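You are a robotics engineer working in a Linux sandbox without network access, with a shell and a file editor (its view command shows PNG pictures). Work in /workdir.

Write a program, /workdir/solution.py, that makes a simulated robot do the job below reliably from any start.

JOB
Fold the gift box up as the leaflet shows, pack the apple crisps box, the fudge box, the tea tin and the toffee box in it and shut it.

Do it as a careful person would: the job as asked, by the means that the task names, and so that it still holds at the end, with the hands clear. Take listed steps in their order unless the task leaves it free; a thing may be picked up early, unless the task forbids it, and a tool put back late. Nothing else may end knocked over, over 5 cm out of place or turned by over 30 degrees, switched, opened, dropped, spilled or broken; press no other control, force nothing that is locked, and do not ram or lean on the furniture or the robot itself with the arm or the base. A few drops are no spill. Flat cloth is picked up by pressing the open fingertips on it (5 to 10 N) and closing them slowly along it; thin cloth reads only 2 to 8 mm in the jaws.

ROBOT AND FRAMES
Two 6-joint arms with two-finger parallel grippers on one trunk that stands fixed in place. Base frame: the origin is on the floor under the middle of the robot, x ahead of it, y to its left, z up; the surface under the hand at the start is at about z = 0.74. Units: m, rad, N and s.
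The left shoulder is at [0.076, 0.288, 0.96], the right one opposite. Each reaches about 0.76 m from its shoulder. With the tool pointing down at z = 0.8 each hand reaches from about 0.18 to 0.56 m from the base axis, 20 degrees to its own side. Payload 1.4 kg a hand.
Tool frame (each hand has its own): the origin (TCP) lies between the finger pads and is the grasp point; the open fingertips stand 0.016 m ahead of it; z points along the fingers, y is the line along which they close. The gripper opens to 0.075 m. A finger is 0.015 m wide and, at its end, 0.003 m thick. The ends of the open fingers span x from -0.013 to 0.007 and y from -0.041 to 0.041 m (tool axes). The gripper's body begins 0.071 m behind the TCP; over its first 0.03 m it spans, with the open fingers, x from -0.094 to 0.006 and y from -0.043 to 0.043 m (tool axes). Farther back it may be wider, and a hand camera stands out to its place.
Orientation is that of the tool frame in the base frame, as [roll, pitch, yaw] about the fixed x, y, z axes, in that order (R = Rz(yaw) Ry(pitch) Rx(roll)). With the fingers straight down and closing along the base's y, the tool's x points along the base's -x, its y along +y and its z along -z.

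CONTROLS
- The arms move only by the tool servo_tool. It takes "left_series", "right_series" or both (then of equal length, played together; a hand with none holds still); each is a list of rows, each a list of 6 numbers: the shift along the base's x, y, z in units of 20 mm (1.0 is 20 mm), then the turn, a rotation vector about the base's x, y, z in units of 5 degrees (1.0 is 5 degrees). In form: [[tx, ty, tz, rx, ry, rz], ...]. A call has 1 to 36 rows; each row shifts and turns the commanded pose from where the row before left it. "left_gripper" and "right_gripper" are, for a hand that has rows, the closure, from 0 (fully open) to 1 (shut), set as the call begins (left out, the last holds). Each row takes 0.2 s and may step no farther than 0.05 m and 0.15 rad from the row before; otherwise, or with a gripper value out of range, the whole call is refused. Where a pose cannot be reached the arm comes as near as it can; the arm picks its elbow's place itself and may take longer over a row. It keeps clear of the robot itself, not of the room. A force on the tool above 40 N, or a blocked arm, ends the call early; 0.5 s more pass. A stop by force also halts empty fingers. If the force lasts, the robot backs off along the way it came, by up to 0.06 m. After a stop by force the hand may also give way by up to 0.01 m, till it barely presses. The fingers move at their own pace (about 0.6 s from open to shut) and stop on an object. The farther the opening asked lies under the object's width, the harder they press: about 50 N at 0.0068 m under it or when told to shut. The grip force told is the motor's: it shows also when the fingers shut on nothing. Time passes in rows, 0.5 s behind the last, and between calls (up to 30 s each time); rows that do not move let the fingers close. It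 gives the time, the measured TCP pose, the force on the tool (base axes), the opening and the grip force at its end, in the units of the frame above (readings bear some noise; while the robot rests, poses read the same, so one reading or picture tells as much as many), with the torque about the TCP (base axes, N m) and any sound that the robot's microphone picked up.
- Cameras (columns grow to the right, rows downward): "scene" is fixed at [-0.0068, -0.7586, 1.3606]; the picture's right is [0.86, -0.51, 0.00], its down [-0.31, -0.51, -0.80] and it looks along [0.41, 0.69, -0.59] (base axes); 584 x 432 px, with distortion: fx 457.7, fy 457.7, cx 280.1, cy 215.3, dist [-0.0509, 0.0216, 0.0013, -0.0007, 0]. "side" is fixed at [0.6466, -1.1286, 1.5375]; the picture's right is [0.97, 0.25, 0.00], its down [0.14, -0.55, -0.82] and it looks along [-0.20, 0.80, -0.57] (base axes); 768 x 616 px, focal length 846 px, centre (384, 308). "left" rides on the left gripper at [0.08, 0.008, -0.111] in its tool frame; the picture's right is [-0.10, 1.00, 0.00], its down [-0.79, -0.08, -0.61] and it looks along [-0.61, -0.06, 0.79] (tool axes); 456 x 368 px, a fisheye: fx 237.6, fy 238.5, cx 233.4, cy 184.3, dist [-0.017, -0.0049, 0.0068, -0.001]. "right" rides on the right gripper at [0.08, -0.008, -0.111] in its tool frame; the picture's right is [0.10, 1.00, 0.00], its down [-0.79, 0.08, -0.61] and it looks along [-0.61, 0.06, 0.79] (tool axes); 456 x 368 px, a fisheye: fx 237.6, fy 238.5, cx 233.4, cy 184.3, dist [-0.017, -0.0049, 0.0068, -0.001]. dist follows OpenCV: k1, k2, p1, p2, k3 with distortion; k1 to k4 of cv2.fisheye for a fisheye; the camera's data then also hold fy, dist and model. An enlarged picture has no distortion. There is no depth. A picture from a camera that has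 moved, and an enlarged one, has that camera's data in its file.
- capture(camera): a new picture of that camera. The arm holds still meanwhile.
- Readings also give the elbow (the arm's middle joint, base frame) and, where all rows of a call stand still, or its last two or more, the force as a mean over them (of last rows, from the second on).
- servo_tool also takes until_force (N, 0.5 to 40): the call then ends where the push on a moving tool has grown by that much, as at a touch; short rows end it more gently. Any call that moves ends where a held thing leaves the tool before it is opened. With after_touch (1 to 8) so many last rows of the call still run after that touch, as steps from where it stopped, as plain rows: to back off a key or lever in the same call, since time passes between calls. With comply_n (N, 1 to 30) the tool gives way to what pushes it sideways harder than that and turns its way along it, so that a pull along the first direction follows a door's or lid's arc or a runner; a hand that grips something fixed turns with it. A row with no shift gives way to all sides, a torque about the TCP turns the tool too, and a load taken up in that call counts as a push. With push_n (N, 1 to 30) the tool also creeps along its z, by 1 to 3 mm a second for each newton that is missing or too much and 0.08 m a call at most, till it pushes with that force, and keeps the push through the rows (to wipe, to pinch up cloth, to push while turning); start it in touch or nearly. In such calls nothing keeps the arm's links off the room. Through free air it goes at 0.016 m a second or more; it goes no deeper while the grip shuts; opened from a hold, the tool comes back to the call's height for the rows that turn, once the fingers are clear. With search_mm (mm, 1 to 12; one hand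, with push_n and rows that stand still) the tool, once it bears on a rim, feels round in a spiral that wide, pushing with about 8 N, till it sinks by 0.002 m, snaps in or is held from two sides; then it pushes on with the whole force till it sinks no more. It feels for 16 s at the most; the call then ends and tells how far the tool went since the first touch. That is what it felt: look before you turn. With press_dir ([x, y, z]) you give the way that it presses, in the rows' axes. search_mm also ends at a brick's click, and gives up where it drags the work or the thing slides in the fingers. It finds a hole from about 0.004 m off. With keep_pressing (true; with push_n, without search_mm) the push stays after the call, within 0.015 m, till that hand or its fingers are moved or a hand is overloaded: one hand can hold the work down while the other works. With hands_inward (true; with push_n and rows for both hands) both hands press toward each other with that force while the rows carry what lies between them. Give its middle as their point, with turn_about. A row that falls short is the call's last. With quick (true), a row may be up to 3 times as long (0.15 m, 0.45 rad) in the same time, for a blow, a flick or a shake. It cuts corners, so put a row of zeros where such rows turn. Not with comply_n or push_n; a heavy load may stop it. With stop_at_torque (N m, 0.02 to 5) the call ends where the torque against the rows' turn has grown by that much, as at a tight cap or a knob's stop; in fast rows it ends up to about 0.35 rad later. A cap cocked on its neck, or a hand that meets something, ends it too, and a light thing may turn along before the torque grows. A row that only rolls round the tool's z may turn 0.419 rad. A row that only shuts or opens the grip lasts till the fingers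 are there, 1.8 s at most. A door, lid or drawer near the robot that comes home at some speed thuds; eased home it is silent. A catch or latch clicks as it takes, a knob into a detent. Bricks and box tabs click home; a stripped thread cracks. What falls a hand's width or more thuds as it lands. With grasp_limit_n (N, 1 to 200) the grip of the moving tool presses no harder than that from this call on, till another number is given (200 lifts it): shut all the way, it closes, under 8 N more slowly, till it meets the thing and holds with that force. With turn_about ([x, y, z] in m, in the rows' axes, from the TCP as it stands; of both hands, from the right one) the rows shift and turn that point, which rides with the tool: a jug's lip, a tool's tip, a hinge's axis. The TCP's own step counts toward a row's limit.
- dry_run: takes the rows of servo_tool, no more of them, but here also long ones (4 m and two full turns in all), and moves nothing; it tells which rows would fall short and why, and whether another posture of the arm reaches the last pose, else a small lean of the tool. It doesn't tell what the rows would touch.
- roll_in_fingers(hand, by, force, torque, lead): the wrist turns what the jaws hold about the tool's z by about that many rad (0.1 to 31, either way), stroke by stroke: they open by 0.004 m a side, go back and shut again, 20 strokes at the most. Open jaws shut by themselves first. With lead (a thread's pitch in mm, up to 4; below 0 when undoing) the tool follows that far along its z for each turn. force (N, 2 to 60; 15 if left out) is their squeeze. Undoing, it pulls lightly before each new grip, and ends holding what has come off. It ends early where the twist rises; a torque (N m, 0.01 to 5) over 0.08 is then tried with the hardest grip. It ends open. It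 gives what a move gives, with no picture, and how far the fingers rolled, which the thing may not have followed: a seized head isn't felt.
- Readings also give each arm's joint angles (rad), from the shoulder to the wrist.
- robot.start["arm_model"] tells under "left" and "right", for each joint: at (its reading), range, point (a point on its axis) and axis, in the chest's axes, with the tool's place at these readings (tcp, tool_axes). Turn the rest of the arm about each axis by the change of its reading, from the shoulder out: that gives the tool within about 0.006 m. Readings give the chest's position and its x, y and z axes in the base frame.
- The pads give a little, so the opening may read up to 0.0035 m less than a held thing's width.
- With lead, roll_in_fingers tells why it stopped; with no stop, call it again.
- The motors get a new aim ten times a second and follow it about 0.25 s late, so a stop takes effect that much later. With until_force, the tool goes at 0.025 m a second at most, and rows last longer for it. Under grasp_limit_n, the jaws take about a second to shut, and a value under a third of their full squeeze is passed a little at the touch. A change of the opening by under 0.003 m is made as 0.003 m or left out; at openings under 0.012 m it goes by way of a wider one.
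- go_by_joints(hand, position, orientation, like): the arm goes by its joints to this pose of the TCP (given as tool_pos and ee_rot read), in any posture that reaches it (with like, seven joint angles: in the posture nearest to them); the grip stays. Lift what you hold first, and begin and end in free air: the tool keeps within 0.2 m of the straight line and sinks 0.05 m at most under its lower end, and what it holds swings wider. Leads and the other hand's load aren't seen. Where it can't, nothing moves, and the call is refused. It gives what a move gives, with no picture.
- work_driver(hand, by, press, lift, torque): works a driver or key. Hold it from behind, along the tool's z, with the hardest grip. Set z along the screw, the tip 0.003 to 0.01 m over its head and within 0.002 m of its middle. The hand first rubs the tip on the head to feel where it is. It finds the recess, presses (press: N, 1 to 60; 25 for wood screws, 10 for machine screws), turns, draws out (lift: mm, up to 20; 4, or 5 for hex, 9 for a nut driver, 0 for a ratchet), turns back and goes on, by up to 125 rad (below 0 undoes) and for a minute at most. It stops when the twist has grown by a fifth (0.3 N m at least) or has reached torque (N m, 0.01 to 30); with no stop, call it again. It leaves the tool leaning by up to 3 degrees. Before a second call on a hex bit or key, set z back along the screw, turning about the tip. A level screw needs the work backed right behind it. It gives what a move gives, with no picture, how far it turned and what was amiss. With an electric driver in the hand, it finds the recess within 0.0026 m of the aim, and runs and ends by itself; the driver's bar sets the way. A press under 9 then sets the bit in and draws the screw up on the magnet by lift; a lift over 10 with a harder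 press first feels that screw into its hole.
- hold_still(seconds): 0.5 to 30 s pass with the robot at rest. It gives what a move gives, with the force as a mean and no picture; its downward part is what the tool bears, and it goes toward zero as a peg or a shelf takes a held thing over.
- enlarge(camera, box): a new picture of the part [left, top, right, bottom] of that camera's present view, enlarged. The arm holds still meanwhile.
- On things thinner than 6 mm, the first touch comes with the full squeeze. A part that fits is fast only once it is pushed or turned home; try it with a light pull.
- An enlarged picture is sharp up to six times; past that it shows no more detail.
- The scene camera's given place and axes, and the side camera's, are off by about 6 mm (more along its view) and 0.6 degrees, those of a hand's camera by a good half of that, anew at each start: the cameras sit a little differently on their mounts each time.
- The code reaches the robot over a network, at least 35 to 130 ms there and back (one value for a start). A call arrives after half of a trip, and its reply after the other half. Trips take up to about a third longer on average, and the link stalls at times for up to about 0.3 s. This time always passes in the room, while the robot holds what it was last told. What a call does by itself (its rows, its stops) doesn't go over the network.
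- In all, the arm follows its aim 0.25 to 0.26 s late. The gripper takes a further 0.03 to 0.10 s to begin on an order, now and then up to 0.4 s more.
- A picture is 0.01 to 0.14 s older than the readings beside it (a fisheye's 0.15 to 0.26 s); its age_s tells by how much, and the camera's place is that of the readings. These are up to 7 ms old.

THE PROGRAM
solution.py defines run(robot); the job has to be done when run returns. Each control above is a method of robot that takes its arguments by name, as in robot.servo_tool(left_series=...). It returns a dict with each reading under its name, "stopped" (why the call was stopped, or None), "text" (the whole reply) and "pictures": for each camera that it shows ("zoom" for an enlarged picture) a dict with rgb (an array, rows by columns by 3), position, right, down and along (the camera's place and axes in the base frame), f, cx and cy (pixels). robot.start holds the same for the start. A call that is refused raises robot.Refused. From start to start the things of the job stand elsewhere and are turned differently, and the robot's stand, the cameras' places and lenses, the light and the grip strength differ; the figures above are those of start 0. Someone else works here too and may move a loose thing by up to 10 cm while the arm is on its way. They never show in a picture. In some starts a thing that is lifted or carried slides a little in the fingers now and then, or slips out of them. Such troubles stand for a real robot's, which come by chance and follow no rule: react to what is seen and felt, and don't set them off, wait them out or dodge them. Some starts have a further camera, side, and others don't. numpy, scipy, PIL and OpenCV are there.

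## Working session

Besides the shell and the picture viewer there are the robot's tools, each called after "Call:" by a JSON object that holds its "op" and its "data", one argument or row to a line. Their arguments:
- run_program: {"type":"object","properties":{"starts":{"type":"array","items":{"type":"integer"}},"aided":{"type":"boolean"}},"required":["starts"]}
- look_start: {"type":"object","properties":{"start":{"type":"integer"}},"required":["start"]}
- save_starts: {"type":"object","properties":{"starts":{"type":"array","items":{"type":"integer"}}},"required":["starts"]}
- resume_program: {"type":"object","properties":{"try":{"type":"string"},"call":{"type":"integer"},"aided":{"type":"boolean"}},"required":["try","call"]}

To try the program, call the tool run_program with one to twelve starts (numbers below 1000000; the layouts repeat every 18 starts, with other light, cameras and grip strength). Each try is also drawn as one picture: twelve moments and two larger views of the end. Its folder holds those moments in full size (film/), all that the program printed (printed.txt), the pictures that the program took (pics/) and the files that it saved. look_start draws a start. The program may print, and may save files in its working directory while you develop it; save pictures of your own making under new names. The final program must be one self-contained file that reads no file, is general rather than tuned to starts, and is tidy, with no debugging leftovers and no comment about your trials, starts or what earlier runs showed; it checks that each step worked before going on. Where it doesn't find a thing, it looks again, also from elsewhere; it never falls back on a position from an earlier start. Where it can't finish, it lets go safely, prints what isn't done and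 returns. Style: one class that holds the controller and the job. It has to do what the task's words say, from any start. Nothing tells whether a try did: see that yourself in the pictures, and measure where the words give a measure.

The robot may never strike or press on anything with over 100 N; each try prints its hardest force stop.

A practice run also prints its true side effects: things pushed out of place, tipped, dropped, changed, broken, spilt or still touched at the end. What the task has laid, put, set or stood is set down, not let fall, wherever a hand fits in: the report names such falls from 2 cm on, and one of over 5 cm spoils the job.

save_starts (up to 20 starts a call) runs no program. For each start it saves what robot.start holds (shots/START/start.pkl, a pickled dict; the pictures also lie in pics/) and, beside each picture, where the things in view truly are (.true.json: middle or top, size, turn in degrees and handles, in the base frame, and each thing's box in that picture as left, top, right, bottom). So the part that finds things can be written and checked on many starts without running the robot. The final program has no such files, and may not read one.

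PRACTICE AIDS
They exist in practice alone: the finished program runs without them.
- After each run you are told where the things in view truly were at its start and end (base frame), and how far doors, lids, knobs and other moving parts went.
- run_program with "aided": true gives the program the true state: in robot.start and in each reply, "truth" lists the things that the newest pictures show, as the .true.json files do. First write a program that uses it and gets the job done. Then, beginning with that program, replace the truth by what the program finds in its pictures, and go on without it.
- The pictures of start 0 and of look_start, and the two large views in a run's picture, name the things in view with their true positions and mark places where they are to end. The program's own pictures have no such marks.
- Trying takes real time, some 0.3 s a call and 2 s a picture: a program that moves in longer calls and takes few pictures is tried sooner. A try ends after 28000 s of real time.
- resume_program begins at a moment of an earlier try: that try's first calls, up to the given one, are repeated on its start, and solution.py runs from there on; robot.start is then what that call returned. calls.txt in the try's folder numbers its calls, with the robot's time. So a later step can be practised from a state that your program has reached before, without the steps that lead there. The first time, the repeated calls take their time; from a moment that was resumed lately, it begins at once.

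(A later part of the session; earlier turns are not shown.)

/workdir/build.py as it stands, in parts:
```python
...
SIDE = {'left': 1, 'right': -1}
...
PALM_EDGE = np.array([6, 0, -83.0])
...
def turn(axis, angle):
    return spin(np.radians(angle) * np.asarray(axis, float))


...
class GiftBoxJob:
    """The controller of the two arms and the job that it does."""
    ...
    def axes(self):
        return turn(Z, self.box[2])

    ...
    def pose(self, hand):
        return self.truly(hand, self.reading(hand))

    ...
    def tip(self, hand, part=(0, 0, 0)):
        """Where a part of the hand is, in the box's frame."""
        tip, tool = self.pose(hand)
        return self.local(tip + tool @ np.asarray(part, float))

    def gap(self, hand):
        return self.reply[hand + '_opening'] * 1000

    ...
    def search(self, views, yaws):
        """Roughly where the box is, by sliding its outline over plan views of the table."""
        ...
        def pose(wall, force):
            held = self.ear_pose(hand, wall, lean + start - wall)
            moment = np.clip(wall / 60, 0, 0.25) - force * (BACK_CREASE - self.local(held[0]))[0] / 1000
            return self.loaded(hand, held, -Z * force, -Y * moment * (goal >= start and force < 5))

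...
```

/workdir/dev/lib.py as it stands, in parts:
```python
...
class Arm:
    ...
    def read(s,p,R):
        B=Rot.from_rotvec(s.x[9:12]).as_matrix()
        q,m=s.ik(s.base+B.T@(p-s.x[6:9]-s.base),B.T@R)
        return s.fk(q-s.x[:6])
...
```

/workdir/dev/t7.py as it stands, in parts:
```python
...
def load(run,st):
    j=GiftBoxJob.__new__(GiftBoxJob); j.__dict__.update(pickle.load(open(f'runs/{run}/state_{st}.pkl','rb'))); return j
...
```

```bash
cd /workdir
grep -h "^==" runs/090_start1/printed.txt; stat -c '%y %n' runs/090_start*/printed.txt | cut -c12-19,36-; sed -n '/== front_wall/,/== roll_sides/p' runs/090_start1/printed.txt | cut -c1-175
```

```text
== survey  call 81  t=118
== clear_table  call 188  t=289
== back_ears  call 244  t=409
== back_wall  call 274  t=458
== front_wall  call 349  t=590
== prepare_sides  call 437  t=733
== roll_sides  call 626  t=972
== pack_items  call 744  t=1143
== shut_lid  call 795  t=1230
07:53:06 runs/090_start0/printed.txt
08:07:59 runs/090_start1/printed.txt
07:32:16 runs/090_start10/printed.txt
07:56:01 runs/090_start12/printed.txt
07:56:17 runs/090_start3/printed.txt
07:42:17 runs/090_start5/printed.txt
== front_wall  call 349  t=590
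  [352] fit l n 202 412 3 -21.9 moved 4 5 0.3 back=43(0) | err -3.7 -1.7 -0.6 lbe=89 bw=42 lfe=-37 fw=84
  [358] stroke: lbe=96 bw=80 lfe=-37 fw=84 rbe=89 | err -12 13 -6.5 tilt 0 gaps 2.1 28.1
  [361] fit r n 256 404 12 -6.4 moved -11 12 -6.4 back=80(0) | err -0.8 0.6 -0.1 lbe=96 bw=80 lfe=-37 rbe=89 fw=84
  [370] stroke: rbe=86 rfe=-37 bw=92 lfe=-37 lbe=94 | err -4 6 -3.5 tilt 1 gaps 26.0 2.1
  [373] fit l n 116 411 4 -2.6 moved -4 4 -2.6  | err 1.0 1.2 -0.9 rbe=86 rfe=-37 bw=92 lfe=-37 fw=84
  [378] tucked: rbe=86 lfe=172 low=-2 rfe=-37 lbe=94 fw=90 | err 1 -2 0.1 tilt 1 gaps 4.6 2.1
  [382] fit l n 232 414 6 -2.3 moved 3 1 0.3  | err -2.5 -3.1 -0.2 rbe=86 rfe=-37 bw=92 fw=82
  [386] under: rbe=86 row=9 low=-2 rfe=-37 bw=92 | err -2 -4 -0.2 tilt 9 gaps 56.0 2.1
  [389] side up: rbe=86 liw=8 row=3 lwt=9 rfe=-37 low=20 lfe=90 | err -1 -2 -0.2 tilt 3 gaps 56.1 2.1
  [393] kinked: rbe=84 lwt=109 liw=3 lfe=90 lbe=94 rfe=-37 | err -2 -3 -1.2 tilt 0 gaps 2.2 2.2
  [395] raised: rbe=85 lwt=14 liw=-2 lfe=90 low=80 lbe=94 llw=-2 | err -3 -4 -0.2 tilt 1 gaps 2.2 2.1
  [398] side free: rbe=85 rfe=-37 lwt=48 bw=92 | err -3 -3 -0.2 tilt 2 gaps 37.1 2.1
  [401] fit l n 173 413 6 -3.2 moved 0 3 -0.8 back=94(0) | err -3.5 -5.3 0.6 rbe=85 lfe=90 rfe=-37 lwt=48
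  [412] fit r n 130 404 3 -1.0 moved -9 -3 2.1  | err 1.8 2.3 -0.5 lbe=87 low=35 lfe=90 lwt=47 llw=-2 bw=90 rfe=-37 fw=84 lid=-2
  [417] tucked: lbe=90 rfe=172 low=35 lfe=90 lwt=47 rbe=84 fw=90 | err -1 4 -2.5 tilt 0 gaps 2.1 3.9
  [421] fit r n 252 404 7 -3.4 moved 0 4 -2.4  | err -1.5 1.3 -0.1 lbe=90 low=35 lfe=90 lwt=47 bw=90 fw=82 lid=-3
  [425] under: lbe=90 low=35 lfe=90 lwt=47 bw=90 | err -2 1 -0.1 tilt 6 gaps 2.0 55.9
  [428] side up: lbe=90 low=35 riw=7 lfe=90 lwt=47 rwt=8 row=25 bw=89 | err -1 2 -0.1 tilt 1 gaps 2.0 55.9
  [432] kinked: lbe=89 rwt=93 riw=17 low=35 row=2 lfe=90 lwt=47 rfe=91 rbe=84 | err -1 1 -0.1 tilt 0 gaps 2.0 2.8
  [434] raised: lbe=90 rwt=6 low=35 rfe=91 row=85 lfe=90 lwt=47 rbe=89 | err -2 2 -0.1 tilt 0 gaps 2.0 2.2
  [437] side free: lbe=90 low=35 lfe=90 lwt=47 riw=3 rwt=35 bw=89 | err -2 2 -0.1 tilt 0 gaps 2.0 37.2
== prepare_sides  call 437  t=733
  [440] fit r n 167 402 6 -3.3 moved -1 -1 0.2 front=64(1) | err -0.2 2.9 -0.3 lbe=90 low=35 lfe=90 lwt=47 bw=89 rfe=91 riw=3 rwt=35
  [446] clamped: lbe=90 row=27 rfe=87 low=35 rbe=87 lfe=90 lwt=47 rwt=33 riw=3 | err -0 3 -0.3 tilt 0 gaps 2.0 2.9
  [456] walls upright: rfe=88 row=14 rbe=88 rwt=33 riw=3 lfe=90 fw=92 lwt=47 | err -4 -1 0.7 tilt 2 gaps 22.1 2.2
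  [459] fit l n 261 399 3 -1.7 moved -3 -3 1.5 outer+1=34(0) | err -2.3 1.6 0.2 rfe=89 row=14 rbe=88 rwt=33 riw=3 fw=92 bw=92
  [463] funnel: lwt=56 rfe=89 row=15 rbe=88 low=73 lfe=90 rwt=33 lbe=90 | err -2 2 0.2 tilt 2 gaps 58.0 2.2
  [467] outer up: lwt=68 rfe=89 liw=4 row=16 rbe=89 low=88 lfe=90 lbe=90 rwt=33 llw=-3 | err -2 1 0.2 tilt 1 gaps 42.1 2.2
  [472] rolled: liw=62 low=89 lwt=98 rfe=89 lfe=90 row=16 rbe=89 lbe=90 rwt=33 riw=3 | err -2 1 0.2 tilt 0 gaps 23.0 2.2
  [475] squeezed: liw=111 low=90 lfe=90 rfe=92 lwt=69 row=16 rbe=93 lbe=90 rwt=33 riw=3 | err 10 -8 -6.8 tilt 0 gaps 9.0 2.2
  [482] latched 0: low=90 liw=106 rfe=93 lfe=90 lwt=74 row=16 lbe=90 rbe=93 rwt=33 riw=3 | err 10 -8 -6.8 tilt 0 gaps 30.0 2.2
  [486] fit l n 257 410 -8 -7.5 moved 12 -8 -5.7 outer+1=63(0) | err -1.2 0.0 -0.0 rfe=93 row=16 rbe=93 rwt=33 riw=3 fw=91 bw=91
  [490] funnel: rfe=92 lwt=75 row=16 rbe=93 low=90 liw=104 lfe=90 rwt=33 lbe=90 | err -2 0 -0.0 tilt 0 gaps 58.2 2.2
  [494] outer up: lwt=75 rfe=92 row=16 rbe=93 liw=104 low=90 lfe=90 lbe=90 rwt=33 | err -2 0 -0.0 tilt 0 gaps 42.4 2.2
  [499] rolled: liw=103 low=90 lfe=90 rfe=92 lwt=77 row=16 rbe=93 lbe=90 rwt=33 riw=3 | err -2 0 -0.0 tilt 0 gaps 25.3 2.2
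  [502] squeezed: lbe=90 liw=104 low=90 rfe=92 lwt=77 row=16 rbe=93 lfe=90 rwt=33 riw=3 | err -3 0 -0.0 tilt 0 gaps 8.8 2.2
  [509] latched 0: lbe=90 liw=101 low=90 rfe=92 lwt=78 row=16 rbe=93 lfe=90 rwt=33 riw=3 | err -2 0 -0.0 tilt 0 gaps 29.8 2.2
  [513] fit l n 238 409 -9 -6.9 moved -1 -0 0.6 outer+1=62(1) | err -1.9 0.8 -0.6 rfe=92 row=16 rbe=93 rwt=33 riw=3 fw=91 bw=91
  [517] funnel: rfe=92 row=16 lwt=78 rbe=93 low=90 liw=101 lfe=90 rwt=33 lbe=90 | err -2 1 -0.6 tilt 0 gaps 57.8 2.2
  [521] outer up: lwt=78 rfe=92 row=16 rbe=93 liw=101 low=90 lfe=90 lbe=90 rwt=33 | err -2 1 -0.6 tilt 0 gaps 41.9 2.2
  [526] rolled: liw=101 low=90 lfe=90 rfe=92 lwt=78 row=16 rbe=93 lbe=90 rwt=33 riw=3 | err -2 1 -0.6 tilt 0 gaps 24.8 2.2
  [529] squeezed: lbe=90 liw=102 low=90 rfe=92 lwt=78 row=16 rbe=93 lfe=90 rwt=33 riw=3 | err -3 -0 -0.6 tilt 0 gaps 9.2 2.2
  [534] latched 2: low=90 liw=100 lbe=90 rfe=92 lwt=80 row=16 rbe=93 lfe=90 rwt=33 riw=3 | err -2 -0 -0.6 tilt 0 gaps 30.2 2.2
  [542] fit r n 337 407 -8 -7.0 moved -1 1 -0.0 outer-1=9(0) | err -0.7 -1.0 -0.6 liw=100 low=90 lfe=90 lwt=80 lbe=90 fw=91 bw=91 riw=3
  [546] funnel: liw=100 low=90 riw=3 lfe=90 lwt=80 rwt=41 lbe=90 row=28 rfe=91 rbe=91 | err 2 9 0.4 tilt 0 gaps 8.5 58.1
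  [550] outer up: liw=100 low=90 riw=-6 lfe=90 lwt=80 rwt=9 lbe=90 row=90 rfe=91 rbe=91 | err 2 1 0.4 tilt 0 gaps 8.5 42.3
  [555] rolled: liw=100 low=90 riw=-63 lfe=90 rwt=78 lwt=80 lbe=90 row=91 rfe=104 rbe=105 | err 3 2 1.4 tilt 0 gaps 8.5 23.4
  !! call 557 servo_tool stopped in row 5 (right hand): the held thing left the tool; the commanded pose is now the measured one []
  [559] squeezed: liw=100 low=90 riw=-86 rwt=88 lfe=90 lwt=80 lbe=90 row=90 rfe=92 rbe=94 | err 29 11 9.4 tilt 0 gaps 8.8 8.5
  !! call 561 servo_tool stopped in row 4 (right hand): the force on the tool passed its limit at 40 N (the readings are from after the stop); the commanded pose is now the me
  !! call 563 servo_tool stopped in row 10 (right hand): the force on the tool passed its limit at 42 N (the readings are from after the stop); the commanded pose is now the m
  !! call 565 servo_tool stopped in row 12 (right hand): the force on the tool passed its limit at 41 N (the readings are from after the stop); the commanded pose is now the m
  [569] latched 0: liw=100 low=90 rwt=89 riw=-56 lfe=90 lwt=81 row=63 lbe=90 rfe=91 rbe=94 | err 39 13 10.4 tilt 0 gaps 9.0 30.9
  [573] fit r n 290 429 0 -3.6 moved 19 -1 3.3 outer-1=50(1) | err 0.3 -1.0 0.1 liw=100 low=90 lfe=90 lwt=81 lbe=90 fw=91 riw=-40 bw=90 rwt=53
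  [577] funnel: liw=100 low=90 lfe=90 lwt=81 rwt=53 lbe=90 row=86 rfe=91 riw=-40 rbe=94 | err -1 -1 -0.9 tilt 0 gaps 8.5 58.0
  [581] outer up: liw=100 low=90 rwt=87 lfe=90 lwt=81 riw=-5 row=90 lbe=90 rfe=92 rbe=94 | err -1 -1 -0.9 tilt 0 gaps 8.5 41.9
  [586] rolled: liw=100 low=90 rfe=90 riw=72 lfe=90 row=89 lwt=81 rwt=91 lbe=90 rbe=90 | err -1 -0 -0.9 tilt 0 gaps 8.5 24.5
  !! call 588 servo_tool stopped in row 6 (right hand): the held thing left the tool; the commanded pose is now the measured one []
  [590] squeezed: liw=100 low=90 row=90 riw=107 lfe=90 rfe=90 lwt=81 rwt=74 lbe=90 rbe=90 | err 3 1 1.1 tilt 0 gaps 8.5 8.4
  !! call 596 servo_tool None ["right hand out of reach, approached as far as the arm can: row 1 (row 1: the arm can't take that pose from this posture; short by 0.0 m and 0.0
  [597] latched 0: liw=100 low=90 riw=102 row=90 lfe=90 lwt=81 rbe=90 rwt=77 rfe=90 lbe=90 | err -9 -3 -1.9 tilt 1 gaps 8.5 30.4
  [602] fit r n 378 416 -4 -5.4 moved -12 -4 -1.8 outer-1=62(0) | err -0.4 0.7 -0.2 liw=100 low=90 lfe=90 lwt=81 lbe=90 fw=91 bw=90
  [606] funnel: liw=100 low=90 lfe=90 lwt=81 rwt=78 lbe=90 row=90 riw=101 rfe=90 rbe=90 | err -1 -0 -1.2 tilt 0 gaps 8.5 58.0
  [610] outer up: liw=100 low=90 rwt=79 lfe=90 lwt=81 lbe=90 riw=100 row=90 rfe=90 rbe=90 | err -1 0 -1.2 tilt 0 gaps 8.5 42.1
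  [615] rolled: liw=100 low=90 riw=100 row=90 rfe=90 lfe=90 lwt=81 rwt=80 lbe=90 rbe=90 | err -1 1 -1.2 tilt 0 gaps 8.5 24.9
  [618] squeezed: liw=100 low=90 rbe=90 riw=99 row=90 lfe=90 lwt=81 rwt=81 lbe=90 rfe=90 | err -1 1 -1.2 tilt 0 gaps 8.5 9.2
  [621] latched 2: liw=100 low=90 rbe=90 row=90 riw=98 lfe=90 lwt=81 rwt=81 lbe=90 rfe=90 | err -1 1 -1.2 tilt 0 gaps 8.5 30.2
  [626] tray: rwt=81 lwt=80 riw=98 row=90 liw=99 lfe=90 rbe=90 low=90 | err -2 -0 -1.2 tilt 0 gaps 29.5 30.2
== roll_sides  call 626  t=972
```

```bash
cd /workdir && cat > dev/rd3.py <<'E'
"""rd3.py run c0 c1 [hand]: measured poses in the true box frame (nearest truth)"""
import sys,pickle,glob; sys.path[:0]=['/workdir']
import numpy as np
from build import *
run,c0,c1=sys.argv[1],int(sys.argv[2]),int(sys.argv[3]); hands=sys.argv[4:] or SIDE
st=sorted(glob.glob(f'runs/{run}/state_*.pkl'))
if st: S=pickle.load(open(st[0],'rb'))
else:
    import re,base64; S=pickle.loads(base64.b64decode(eval(re.search(r'STATE = (b.*?)  #',open(f'runs/{run}/solution.py').read()).group(1))))
j=GiftBoxJob.__new__(GiftBoxJob); j.__dict__.update(S); a,e=S['gauge']
log=pickle.load(open(f'runs/{run}/log.pkl','rb')); T={}
for n,name,r in log:
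    for t in (r.get('truth') or []) if name in('capture','enlarge') else []:
        if t['name']=='gift box':
            p=np.array([t['centre'][0]*1000,t['centre'][1]*1000,(t['yaw']+270)%360-180]); T[n]=np.r_[e[:2]+turn(Z,e[2]-a[2])[:2,:2]@(p-a)[:2],p[2]+e[2]-a[2]]
for n,name,r in log:
    if c0<=n<=c1 and 'left_tool_pos' in r:
        j.reply=r; j.box=T[min(T,key=lambda k:abs(k-n-0.4))]
        for h in hands:
            z=-j.axes().T@j.pose(h)[1][:,2]
            print(n,h[0],'tip',j.tip(h).round(1),'palm',j.tip(h,PALM_EDGE).round(1),'lean %.0f %.0f'%(np.degrees(np.arctan2(z[0],np.hypot(z[1],z[2]))),np.degrees(np.arctan2(z[1],z[2]))),'F',np.round(j.axes().T@r[h+'_wrist_force']),'gap %.1f %.0fN'%(j.gap(h),r[h+'_grip_force']),'CLICK' if 'click' in r['text'] else '')
E
echo s0; python3 dev/rd3.py 090_start0 417 427 left; echo s1; python3 dev/rd3.py 090_start1 471 481 left;  python3 dev/rd3.py 090_start1 527 533 left; python3 dev/rd3.py 090_start1 589 596 right; python3 dev/rd3.py 090_start1 617 620 right
```

```text
s0
417 l tip [-6.2 95.6 26.3] palm [-41.4  96.9 101.7] lean -21 1 F [-0.  1.  2.] gap 23.2 2N 
419 l tip [19.  94.3 21.1] palm [-44.7  92.7  74.7] lean -46 -1 F [-1.  1.  1.] gap 23.6 1N 
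420 l tip [ 12.6 104.1  21. ] palm [-51.2 100.3  74.3] lean -46 -4 F [-0.  0.  0.] gap 8.8 42N 
422 l tip [ 12.1 104.6  19.8] palm [-51.9 101.2  72.9] lean -46 -3 F [-3.  1.  7.] gap 8.8 41N 
423 l tip [ 11.8 105.   19.7] palm [-52.1 101.7  72.9] lean -46 -3 F [-5.  2. 13.] gap 8.4 41N 
424 l tip [ 11.8 105.5  19.5] palm [-53.4 101.9  71. ] lean -47 -4 F [-5.  1. 18.] gap 8.8 41N 
425 l tip [ 11.5 106.1  19.5] palm [-53.8 102.5  70.9] lean -48 -4 F [-2.  0. 26.] gap 8.4 41N 
426 l tip [ 13.3 104.   20.5] palm [-51.  100.7  73.1] lean -47 -3 F [-2.  1.  1.] gap 8.8 41N 
427 l tip [ 13.5 103.9  20.6] palm [-50.8 100.5  73.3] lean -46 -3 F [-2.  1. -2.] gap 29.6 0N 
s1
471 l tip [-3.4 91.9 27.5] palm [-37.9  95.2 103.2] lean -20 2 F [-2.  2.  2.] gap 23.0 2N 
473 l tip [23.1 89.2 26.5] palm [-40.2  90.6  80.5] lean -45 1 F [-4.  1.  6.] gap 24.4 6N 
474 l tip [  2.5 101.2  27.6] palm [-61.7  96.6  80.4] lean -46 -4 F [-3. -0.  5.] gap 9.0 38N 
476 l tip [  2.4 101.7  26.4] palm [-62.1  97.1  78.8] lean -47 -4 F [-8.  2. 14.] gap 9.0 37N 
477 l tip [  2.  101.6  25.7] palm [-62.7  96.6  77.9] lean -47 -5 F [-11.   1.  20.] gap 9.0 38N 
478 l tip [  1.5 101.9  25. ] palm [-64.4  96.5  75.4] lean -48 -5 F [-11.   1.  24.] gap 9.0 38N 
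479 l tip [  1.7 101.9  24.3] palm [-65.7  97.1  72.9] lean -50 -5 F [-12.   1.  26.] gap 9.0 37N 
480 l tip [  3.3 101.4  26.8] palm [-61.5  96.8  78.7] lean -47 -4 F [-4.  0.  2.] gap 9.0 38N 
481 l tip [  5.5 106.2  27. ] palm [-59.4 100.2  78.8] lean -47 -6 F [-0.  0.  0.] gap 30.0 0N 
527 l tip [29.1 92.8 26.9] palm [-35.9  92.3  78.9] lean -47 -0 F [-0. -1.  1.] gap 24.8 0N 
528 l tip [ 30.9 100.9  26.5] palm [-34.1  99.1  78.3] lean -47 -2 F [-0. -1.  2.] gap 9.2 10N 
530 l tip [ 31.5 100.8  25. ] palm [-34.1  99.3  76.2] lean -48 -1 F [-5.  0. 10.] gap 9.2 10N 
531 l tip [ 31.2 100.7  23.8] palm [-34.5  99.4  74.8] lean -48 -1 F [-4.  1. 12.] gap 9.2 10N CLICK
532 l tip [ 31.2 100.2  25.4] palm [-34.4  99.3  76.6] lean -48 -1 F [-1. -0. -1.] gap 9.2 10N 
533 l tip [ 27.6 102.4  22.6] palm [-37. 101.  75.] lean -47 -1 F [-1.  1. -1.] gap 30.2 0N 
589 r tip [   4.4 -101.4   14.1] palm [ -55.6 -101.5   71.9] lean -42 -0 F [-1.  1.  8.] gap 8.4 57N 
591 r tip [   4.2 -102.2   13.2] palm [ -55.6 -102.2   71.1] lean -42 0 F [-4. -1. 15.] gap 8.4 57N 
592 r tip [   4.  -102.6   12.9] palm [ -55.9 -102.5   70.7] lean -42 0 F [-5. -1. 20.] gap 8.4 57N 
593 r tip [   3.6 -102.8   13.5] palm [ -57.1 -102.9   70.4] lean -43 0 F [-4. -1. 26.] gap 8.4 57N 
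594 r tip [ 19.9 -98.5  13. ] palm [ -42.2 -101.4   68.4] lean -44 -2 F [-6. -2. 31.] gap 8.4 57N 
595 r tip [ 22.3 -96.1  16.4] palm [-39.5 -99.   72.1] lean -44 -2 F [-6. -3.  3.] gap 8.4 57N 
596 r tip [ 20.3 -95.2  16.1] palm [-41.  -98.4  72.3] lean -43 -3 F [-1. -1.  0.] gap 30.4 0N 
617 r tip [  32.  -101.3   24.6] palm [ -33.3 -101.9   76.1] lean -48 -0 F [0. 1. 1.] gap 9.2 8N CLICK
619 r tip [  31.9 -101.4   24.6] palm [ -33.4 -101.9   76.1] lean -48 -0 F [0. 0. 1.] gap 9.2 8N 
620 r tip [  31.2 -101.4   24.4] palm [ -34.  -102.    76.1] lean -47 -1 F [-0.  0.  0.] gap 30.2 0N 
```

```bash
cd /workdir && for s in 0 3 12; do echo "#### $s"; sed -n '/== front_wall/,/funnel/p' runs/090_start$s/printed.txt | cut -c1-165 | grep -v " fit \|stroke" ; done
```

```text
#### 0
== front_wall  call 286  t=528
  [315] tucked: rbe=89 lfe=4 fw=92 rfe=-36 low=-2 lbe=89 bw=92 | err 2 -1 -3.2 tilt 1 gaps 0.0 2.4
  [324] tucked: rbe=84 lfe=172 rfe=-36 lbe=89 fw=90 | err 2 -3 -0.3 tilt 0 gaps 4.4 2.0
  [332] under: rbe=84 row=9 rfe=-37 bw=92 | err -1 -6 -1.0 tilt 9 gaps 55.6 2.4
  [335] side up: rbe=85 liw=7 row=3 lwt=8 low=20 rfe=-36 lfe=90 | err -0 -3 -1.0 tilt 3 gaps 55.6 2.0
  [339] kinked: rbe=83 lwt=103 liw=9 lfe=90 lbe=89 rfe=-36 | err -0 -3 -1.0 tilt 0 gaps 2.4 2.4
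  [341] raised: rbe=84 lwt=12 liw=-2 lfe=90 low=82 lbe=89 llw=-3 | err -2 -4 -0.0 tilt 1 gaps 2.4 2.4
  [344] side free: rbe=84 rfe=-36 lwt=44 lfe=90 | err -2 -4 -0.0 tilt 1 gaps 37.2 2.4
  [363] tucked: lbe=93 rfe=172 low=38 lfe=90 lwt=44 rbe=82 fw=92 | err -6 2 -1.4 tilt 0 gaps 2.0 4.8
  [371] under: lbe=92 low=38 lfe=90 lwt=44 bw=92 | err -0 1 -0.3 tilt 6 gaps 2.0 56.0
  [374] side up: lbe=93 low=38 riw=12 lfe=90 lwt=44 rwt=14 row=18 bw=91 | err -1 0 -0.3 tilt 1 gaps 2.4 56.0
  [378] kinked: lbe=93 rwt=93 riw=18 row=2 low=38 lfe=90 lwt=44 rfe=90 rbe=84 | err -2 0 -1.3 tilt 0 gaps 2.0 2.8
  [380] raised: lbe=93 rwt=4 low=38 rfe=90 lfe=90 row=86 lwt=44 rbe=89 | err -3 1 -1.3 tilt 0 gaps 2.0 2.4
  [383] side free: lbe=93 low=38 lfe=90 lwt=44 riw=4 rwt=33 bw=91 | err -2 0 -1.3 tilt 0 gaps 2.0 37.2
== prepare_sides  call 383  t=688
  [392] clamped: lbe=92 row=30 rfe=87 low=38 rbe=87 lfe=90 lwt=44 rwt=33 riw=4 | err 1 0 -0.3 tilt 0 gaps 2.0 2.8
  [402] walls upright: rfe=89 row=30 rbe=89 rwt=33 riw=4 lfe=90 lwt=44 fw=92 | err -3 -4 0.7 tilt 1 gaps 22.0 2.4
  [409] funnel: lwt=52 rfe=89 row=30 rbe=89 low=78 lfe=90 rwt=33 lbe=91 riw=4 | err 2 0 -0.1 tilt 1 gaps 57.6 2.4
#### 3
== front_wall  call 357  t=624
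  [386] tucked: rbe=88 lfe=5 fw=89 rfe=-37 low=-2 lbe=92 | err 2 -3 -2.4 tilt 1 gaps 0.0 2.2
  [395] tucked: rbe=87 lfe=172 low=-2 rfe=-37 lbe=92 fw=90 | err 1 -1 0.6 tilt 1 gaps 4.3 2.2
  [403] under: rbe=87 row=10 low=-2 rfe=-38 bw=92 | err -2 -5 0.2 tilt 10 gaps 56.1 2.2
  [406] side up: rbe=87 liw=7 row=4 lwt=8 low=19 rfe=-38 lfe=90 | err -0 -2 0.2 tilt 4 gaps 56.1 2.2
  [410] kinked: lwt=104 rbe=85 liw=8 lfe=90 lbe=92 rfe=-38 | err -1 -3 0.2 tilt 0 gaps 2.2 2.2
  [412] raised: lwt=10 rbe=87 low=82 lfe=90 lbe=92 llw=-3 | err -2 -4 1.2 tilt 1 gaps 2.2 2.2
  [415] side free: rbe=87 rfe=-38 lwt=42 bw=92 | err -3 -2 1.2 tilt 1 gaps 37.2 2.2
  [434] tucked: lbe=92 rfe=172 low=39 lfe=90 lwt=42 rbe=84 fw=92 | err -3 3 -2.0 tilt 0 gaps 2.2 4.3
  [442] under: lbe=92 low=39 lfe=90 lwt=42 bw=92 | err -2 2 0.6 tilt 6 gaps 2.2 55.8
  [445] side up: lbe=92 low=39 riw=9 lfe=90 lwt=42 rwt=11 row=20 bw=92 | err -1 1 0.6 tilt 1 gaps 2.2 56.1
  [449] kinked: lbe=91 rwt=93 riw=18 low=39 lfe=90 lwt=42 rfe=91 rbe=87 | err -2 0 0.6 tilt 0 gaps 2.2 2.8
  [451] raised: lbe=92 rwt=4 low=39 rfe=91 lfe=90 row=86 lwt=42 rbe=89 | err -3 1 -0.4 tilt 0 gaps 2.2 2.2
  [454] side free: lbe=92 low=39 lfe=90 lwt=42 riw=4 rwt=33 bw=92 | err -2 2 0.6 tilt 0 gaps 2.2 37.2
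== prepare_sides  call 454  t=782
  [462] clamped: lbe=91 rfe=89 row=30 low=39 rbe=89 lfe=90 lwt=42 rwt=32 riw=4 | err -1 -1 0.3 tilt 0 gaps 2.2 3.1
  [472] walls upright: rfe=88 row=14 rwt=32 rbe=89 riw=4 lfe=90 lwt=42 fw=88 low=38 | err -8 1 1.3 tilt 2 gaps 22.0 2.2
  [479] funnel: lwt=46 rfe=88 row=14 low=81 lfe=90 rwt=32 rbe=89 lbe=91 riw=4 | err -2 7 1.0 tilt 2 gaps 58.0 1.9
#### 12
== front_wall  call 319  t=566
  [348] tucked: rbe=90 lfe=5 fw=89 rfe=-38 low=-2 lbe=91 bw=92 | err 2 -0 -4.9 tilt 1 gaps 0.0 2.2
  [357] tucked: rbe=90 lfe=172 rfe=-38 lbe=91 fw=91 | err -0 -6 1.4 tilt 0 gaps 2.8 2.2
  [366] tucked: rbe=90 lfe=172 fw=91 rfe=-38 lbe=91 bw=92 | err -1 0 -0.9 tilt 0 gaps 5.9 2.2
  [374] under: rbe=90 row=8 rfe=-39 bw=92 | err -0 -3 -0.4 tilt 8 gaps 55.4 2.2
  [377] side up: rbe=90 liw=7 row=3 lwt=8 rfe=-38 low=22 bw=92 | err 1 -0 -0.4 tilt 3 gaps 55.6 2.2
  [381] kinked: lwt=107 rbe=89 liw=6 lfe=96 lbe=91 rfe=-38 | err -0 -2 -0.4 tilt 0 gaps 2.2 2.2
  [383] raised: lwt=8 rbe=90 low=86 lfe=96 lbe=91 llw=-4 | err -0 -2 -0.4 tilt 1 gaps 2.2 2.2
  [386] side free: rbe=90 rfe=-38 lwt=40 bw=92 | err -0 0 -0.4 tilt 1 gaps 37.1 2.2
  [405] tucked: lbe=92 rfe=172 low=41 lfe=96 lwt=40 rbe=87 fw=91 | err -4 -1 0.7 tilt 0 gaps 2.2 4.7
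  [413] under: lbe=92 low=41 lfe=96 lwt=40 bw=92 | err -0 1 -0.4 tilt 6 gaps 2.2 55.7
  [416] side up: lbe=92 low=41 riw=7 lfe=96 lwt=40 rwt=8 row=26 bw=92 | err 0 1 -0.4 tilt 0 gaps 2.2 55.8
  [420] kinked: lbe=92 rwt=106 riw=5 low=41 lfe=96 lwt=40 rfe=91 rbe=88 | err 0 1 -0.4 tilt 0 gaps 2.2 2.2
  [422] raised: lbe=92 rwt=12 riw=-2 low=41 rfe=91 lfe=96 lwt=40 row=82 rbe=89 | err 0 1 -0.4 tilt 0 gaps 2.2 2.2
  [425] side free: lbe=92 low=41 lfe=96 lwt=40 rwt=44 bw=92 | err 0 1 -0.4 tilt 0 gaps 2.2 37.1
== prepare_sides  call 425  t=746
  [433] clamped: lbe=92 rfe=88 row=24 low=41 rbe=88 lfe=96 lwt=40 rwt=43 | err 0 -0 -1.1 tilt 0 gaps 2.2 2.9
  [443] walls upright: rfe=86 row=3 rwt=43 rbe=88 lwt=40 lfe=93 fw=92 low=41 | err -11 0 2.9 tilt 2 gaps 22.0 2.8
  [450] funnel: rfe=86 lwt=42 row=3 low=75 lfe=93 rwt=43 rbe=88 lbe=92 | err -0 -10 1.3 tilt 2 gaps 58.0 2.8
```

```bash
cd /workdir; wc -l src/*.py; cat src/p0_head.py
```

```text
  121 src/dev_base.py
    0 src/dev_more.py
  150 src/p0_head.py
  246 src/p1_arm.py
  239 src/p2_vision.py
   77 src/p3_survey.py
   88 src/p4_items.py
  264 src/p5_walls.py
  189 src/p6_sides.py
  171 src/p7_pack.py
   37 src/p8_run.py
 1582 total
"""Fold a die-cut gift box, pack four items in it and shut it.

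Lengths are in mm, forces in N, moments in N m and angles in degrees (joint angles in rad).
The world frame is the robot's base frame with z = 0 on the table. The box frame has its origin in
the middle of the box's floor, u toward the lid, v to the left and z up. A pose is a pair: the point
between the fingertips and the rotation matrix of the tool.
"""
import itertools

import cv2
import numpy as np
from scipy.ndimage import map_coordinates
from scipy.optimize import least_squares
from scipy.spatial.transform import Rotation

X, Y, Z = np.eye(3)
SIDE = {'left': 1, 'right': -1}
OTHER = {'left': 'right', 'right': 'left'}

# The robot. Points of the hand are given in the tool's axes, from between the fingertips.
TABLE = np.array([0, 0, 740.0])
TCP_TO_TIP = 16.0
FULL_GAP = 75.0
SHOULDER = {hand: np.array([60, 300.0 * side, 220]) for hand, side in SIDE.items()}
UPPER_ARM, FOREARM, WRIST_LINK = 264.0, 252.3, 74.0
WRIST = np.array([-44.4, 0, -182.0])
PALM_EDGE = np.array([6, 0, -83.0])
HULL = np.array([[x, y * side, z] for side in (-1, 1) for x, y, z in
                 ((102, 26, -116), (102, 26, -156), (-95, 62, -76), (7, 62, -76), (0, 40, 0))])
JOINT_LOW = np.array([-2.58, -1.535, 0.0, -1.294, -1.535, -2.059])
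JOINT_HIGH = np.array([2.58, 2.059, 2.81, 1.776, 1.535, 2.059])
JOINT_STIFFNESS = np.array([80, 80, 80, 10, 10, 10.0])
# Expected size of an arm's errors: joint zeros, base shift and turn, camera shift and turn.
ARM_ERRORS = np.array([0.02, 0.02, 0.02, 0.05, 0.05, 0.05, 12, 12, 6, 0.01, 0.01, 0.01,
                       2.5, 2.5, 2.5, 0.007, 0.007, 0.007])
SCENE_ERRORS = np.array([6, 6, 6, 0.008, 0.008, 0.008])
# From where the left hand looks at the blank to calibrate itself: the angles of tilt(), height, and u aimed at.
CALIBRATION_POSES = (
    (55, -20, 30, 100, 40), (45, 5, 10, 150, 60), (20, -25, 35, 160, 90), (0, -30, -10, 160, 120),
    (0, 5, 0, 100, 40), (-20, 0, 50, 120, 40), (-40, -40, 10, 120, 130), (-60, 12, 28, 100, 20),
    (-70, -15, 0, 170, 80), (-85, 10, 45, 100, 20), (-95, -35, 30, 150, 110), (-110, -10, 10, 110, 40),
)

# The blank's left half: name -> (parent, point of the crease, axis that folds it up, outline).
CARD = 3.0
PANELS = {
    'floor': (None, None, None, [(-61.5, 0), (-61.5, 103), (61.5, 103), (61.5, 0)]),
    'front': ('floor', (-61.5, 0), Y, [(-113.5, 0), (-116.5, 7), (-123.5, 10), (-123.5, 100), (-61.5, 100),
                                       (-61.5, 0)]),
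    'back': ('floor', (61.5, 0), -Y, [(61.5, 0), (61.5, 100), (124.7, 100), (124.7, 0)]),
    'lid': ('back', (124.7, 0), -Y, [(124.7, 0), (124.7, 92.5), (244.1, 92.5), (244.1, 0)]),
    'flap': ('lid', (244.1, 0), -Y, [(244.1, 0), (244.1, 87), (280, 87), (294, 81), (300, 67), (300, 0)]),
    'wing': ('lid', (0, 92.5), X, [(127, 92.5), (130, 104), (138, 118), (155, 133), (178, 146), (218, 146),
                                   (235.5, 92.5)]),
    'front ear': ('front', (0, 100), X, [(-121.5, 100), (-120, 133), (-105.5, 156.5), (-68, 156.5), (-65, 153),
                                         (-65, 100)]),
    'back ear': ('back', (0, 100), X, [(121.5, 100), (120, 133), (105.5, 156.5), (68, 156.5), (65, 153),
                                       (65, 100)]),
    'outer': ('floor', (0, 103), X, [(-62.5, 103), (-62.5, 166.3), (62.5, 166.3), (62.5, 103)]),
    'ridge': ('outer', (0, 166.3), X, [(-58, 166.3), (-58, 173.1), (58, 173.1), (58, 166.3)]),
    'inner': ('ridge', (0, 173.1), X, [(-58, 173.1), (-55.7, 233.5), (-44, 233.5), (-42, 237), (-22, 237),
                                       (-20, 233.5), (20, 233.5), (22, 237), (42, 237), (44, 233.5),
                                       (55.7, 233.5), (58, 173.1)]),
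}
ACROSS = ('floor', 'front', 'back', 'lid', 'flap')
FRONT_CREASE = np.array([-61.5, 0, 1.5])
BACK_CREASE = np.array([61.5, 0, 1.5])
LID_CREASE = np.array([61.5, 0, 64.7])
SIDE_CREASE = np.array([103, 1.5])
EAR_CREASE, EAR_LENGTH, WALL_HEIGHT, LID_LENGTH = 100.0, 57.0, 63.3, 119.4

# In packing order: name -> (length, width and height; range of hue in degrees; least saturation).
ITEMS = {
    'apple crisps box': ((70, 44, 30), (72, 118), 0.2),
    'fudge box': ((68, 42, 26), (325, 362), 0.15),
    'tea tin': ((62, 44, 32), (202, 232), 0.23),
    'toffee box': ((66, 40, 24), (14, 29), 0.4),
}
ITEM_SQUEEZE = 8
CUBE = np.array([[x, y, z] for x in (-0.5, 0.5) for y in (-0.5, 0.5) for z in (0, 1)])


def sin(angle):
    return np.sin(np.radians(angle))


def cos(angle):
    return np.cos(np.radians(angle))


def arc(angle):
    """The unit vector of a plane at this angle."""
    return np.array([cos(angle), sin(angle)])


def unit(vector):
    return np.asarray(vector, float) / np.linalg.norm(vector)


def spin(vector):
    """The matrix of a rotation vector in rad."""
    x, y, z = vector
    size = np.sqrt(x * x + y * y + z * z) + 1e-12
    cross = np.array([[0, -z, y], [z, 0, -x], [-y, x, 0]]) / size
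    return np.eye(3) + np.sin(size) * cross + (1 - np.cos(size)) * cross @ cross


def turn(axis, angle):
    return spin(np.radians(angle) * np.asarray(axis, float))


def between(first, second):
    """The rotation vector that leads from one orientation to another."""
    return Rotation.from_matrix(second @ first.T).as_rotvec()


def tilt(body=0, back=0, left=0):
    """Fingers down, the gripper's body toward that bearing, the top leant toward +u and then toward +v."""
    return turn(X, -left) @ turn(Y, back) @ turn(Z, body) @ np.diag([-1.0, 1, -1])


def fingertip(orientation, toward, gap):
    """The tip of the finger that lies toward a direction, as a point of the hand."""
    return Y * np.sign(orientation[:, 1] @ toward) * gap / 2


def shifted(pose, shift):
    return pose[0] + shift, pose[1]


def backed(pose, distance):
    """The pose drawn back along the fingers."""
    return pose[0] - pose[1][:, 2] * distance, pose[1]


def rim_points():
    """Points round each half panel: its number, the point, the edge's direction, and whether it is straight there."""
    points = []
    for half, (*_, outline) in enumerate(2 * list(PANELS.values())):
        corners = np.c_[outline, np.zeros(len(outline))]
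        for start, end in zip(corners, np.roll(corners, -1, axis=0)):
            length = np.linalg.norm(end - start)
            points += [(half, start + unit(end - start) * way, unit(end - start), 2 < way < length - 2)
                       for way in np.arange(0, length, 4)]
    return [np.array(column) for column in zip(*points)]


RIM_HALF, RIM, RIM_ALONG, RIM_STRAIGHT = rim_points()
```

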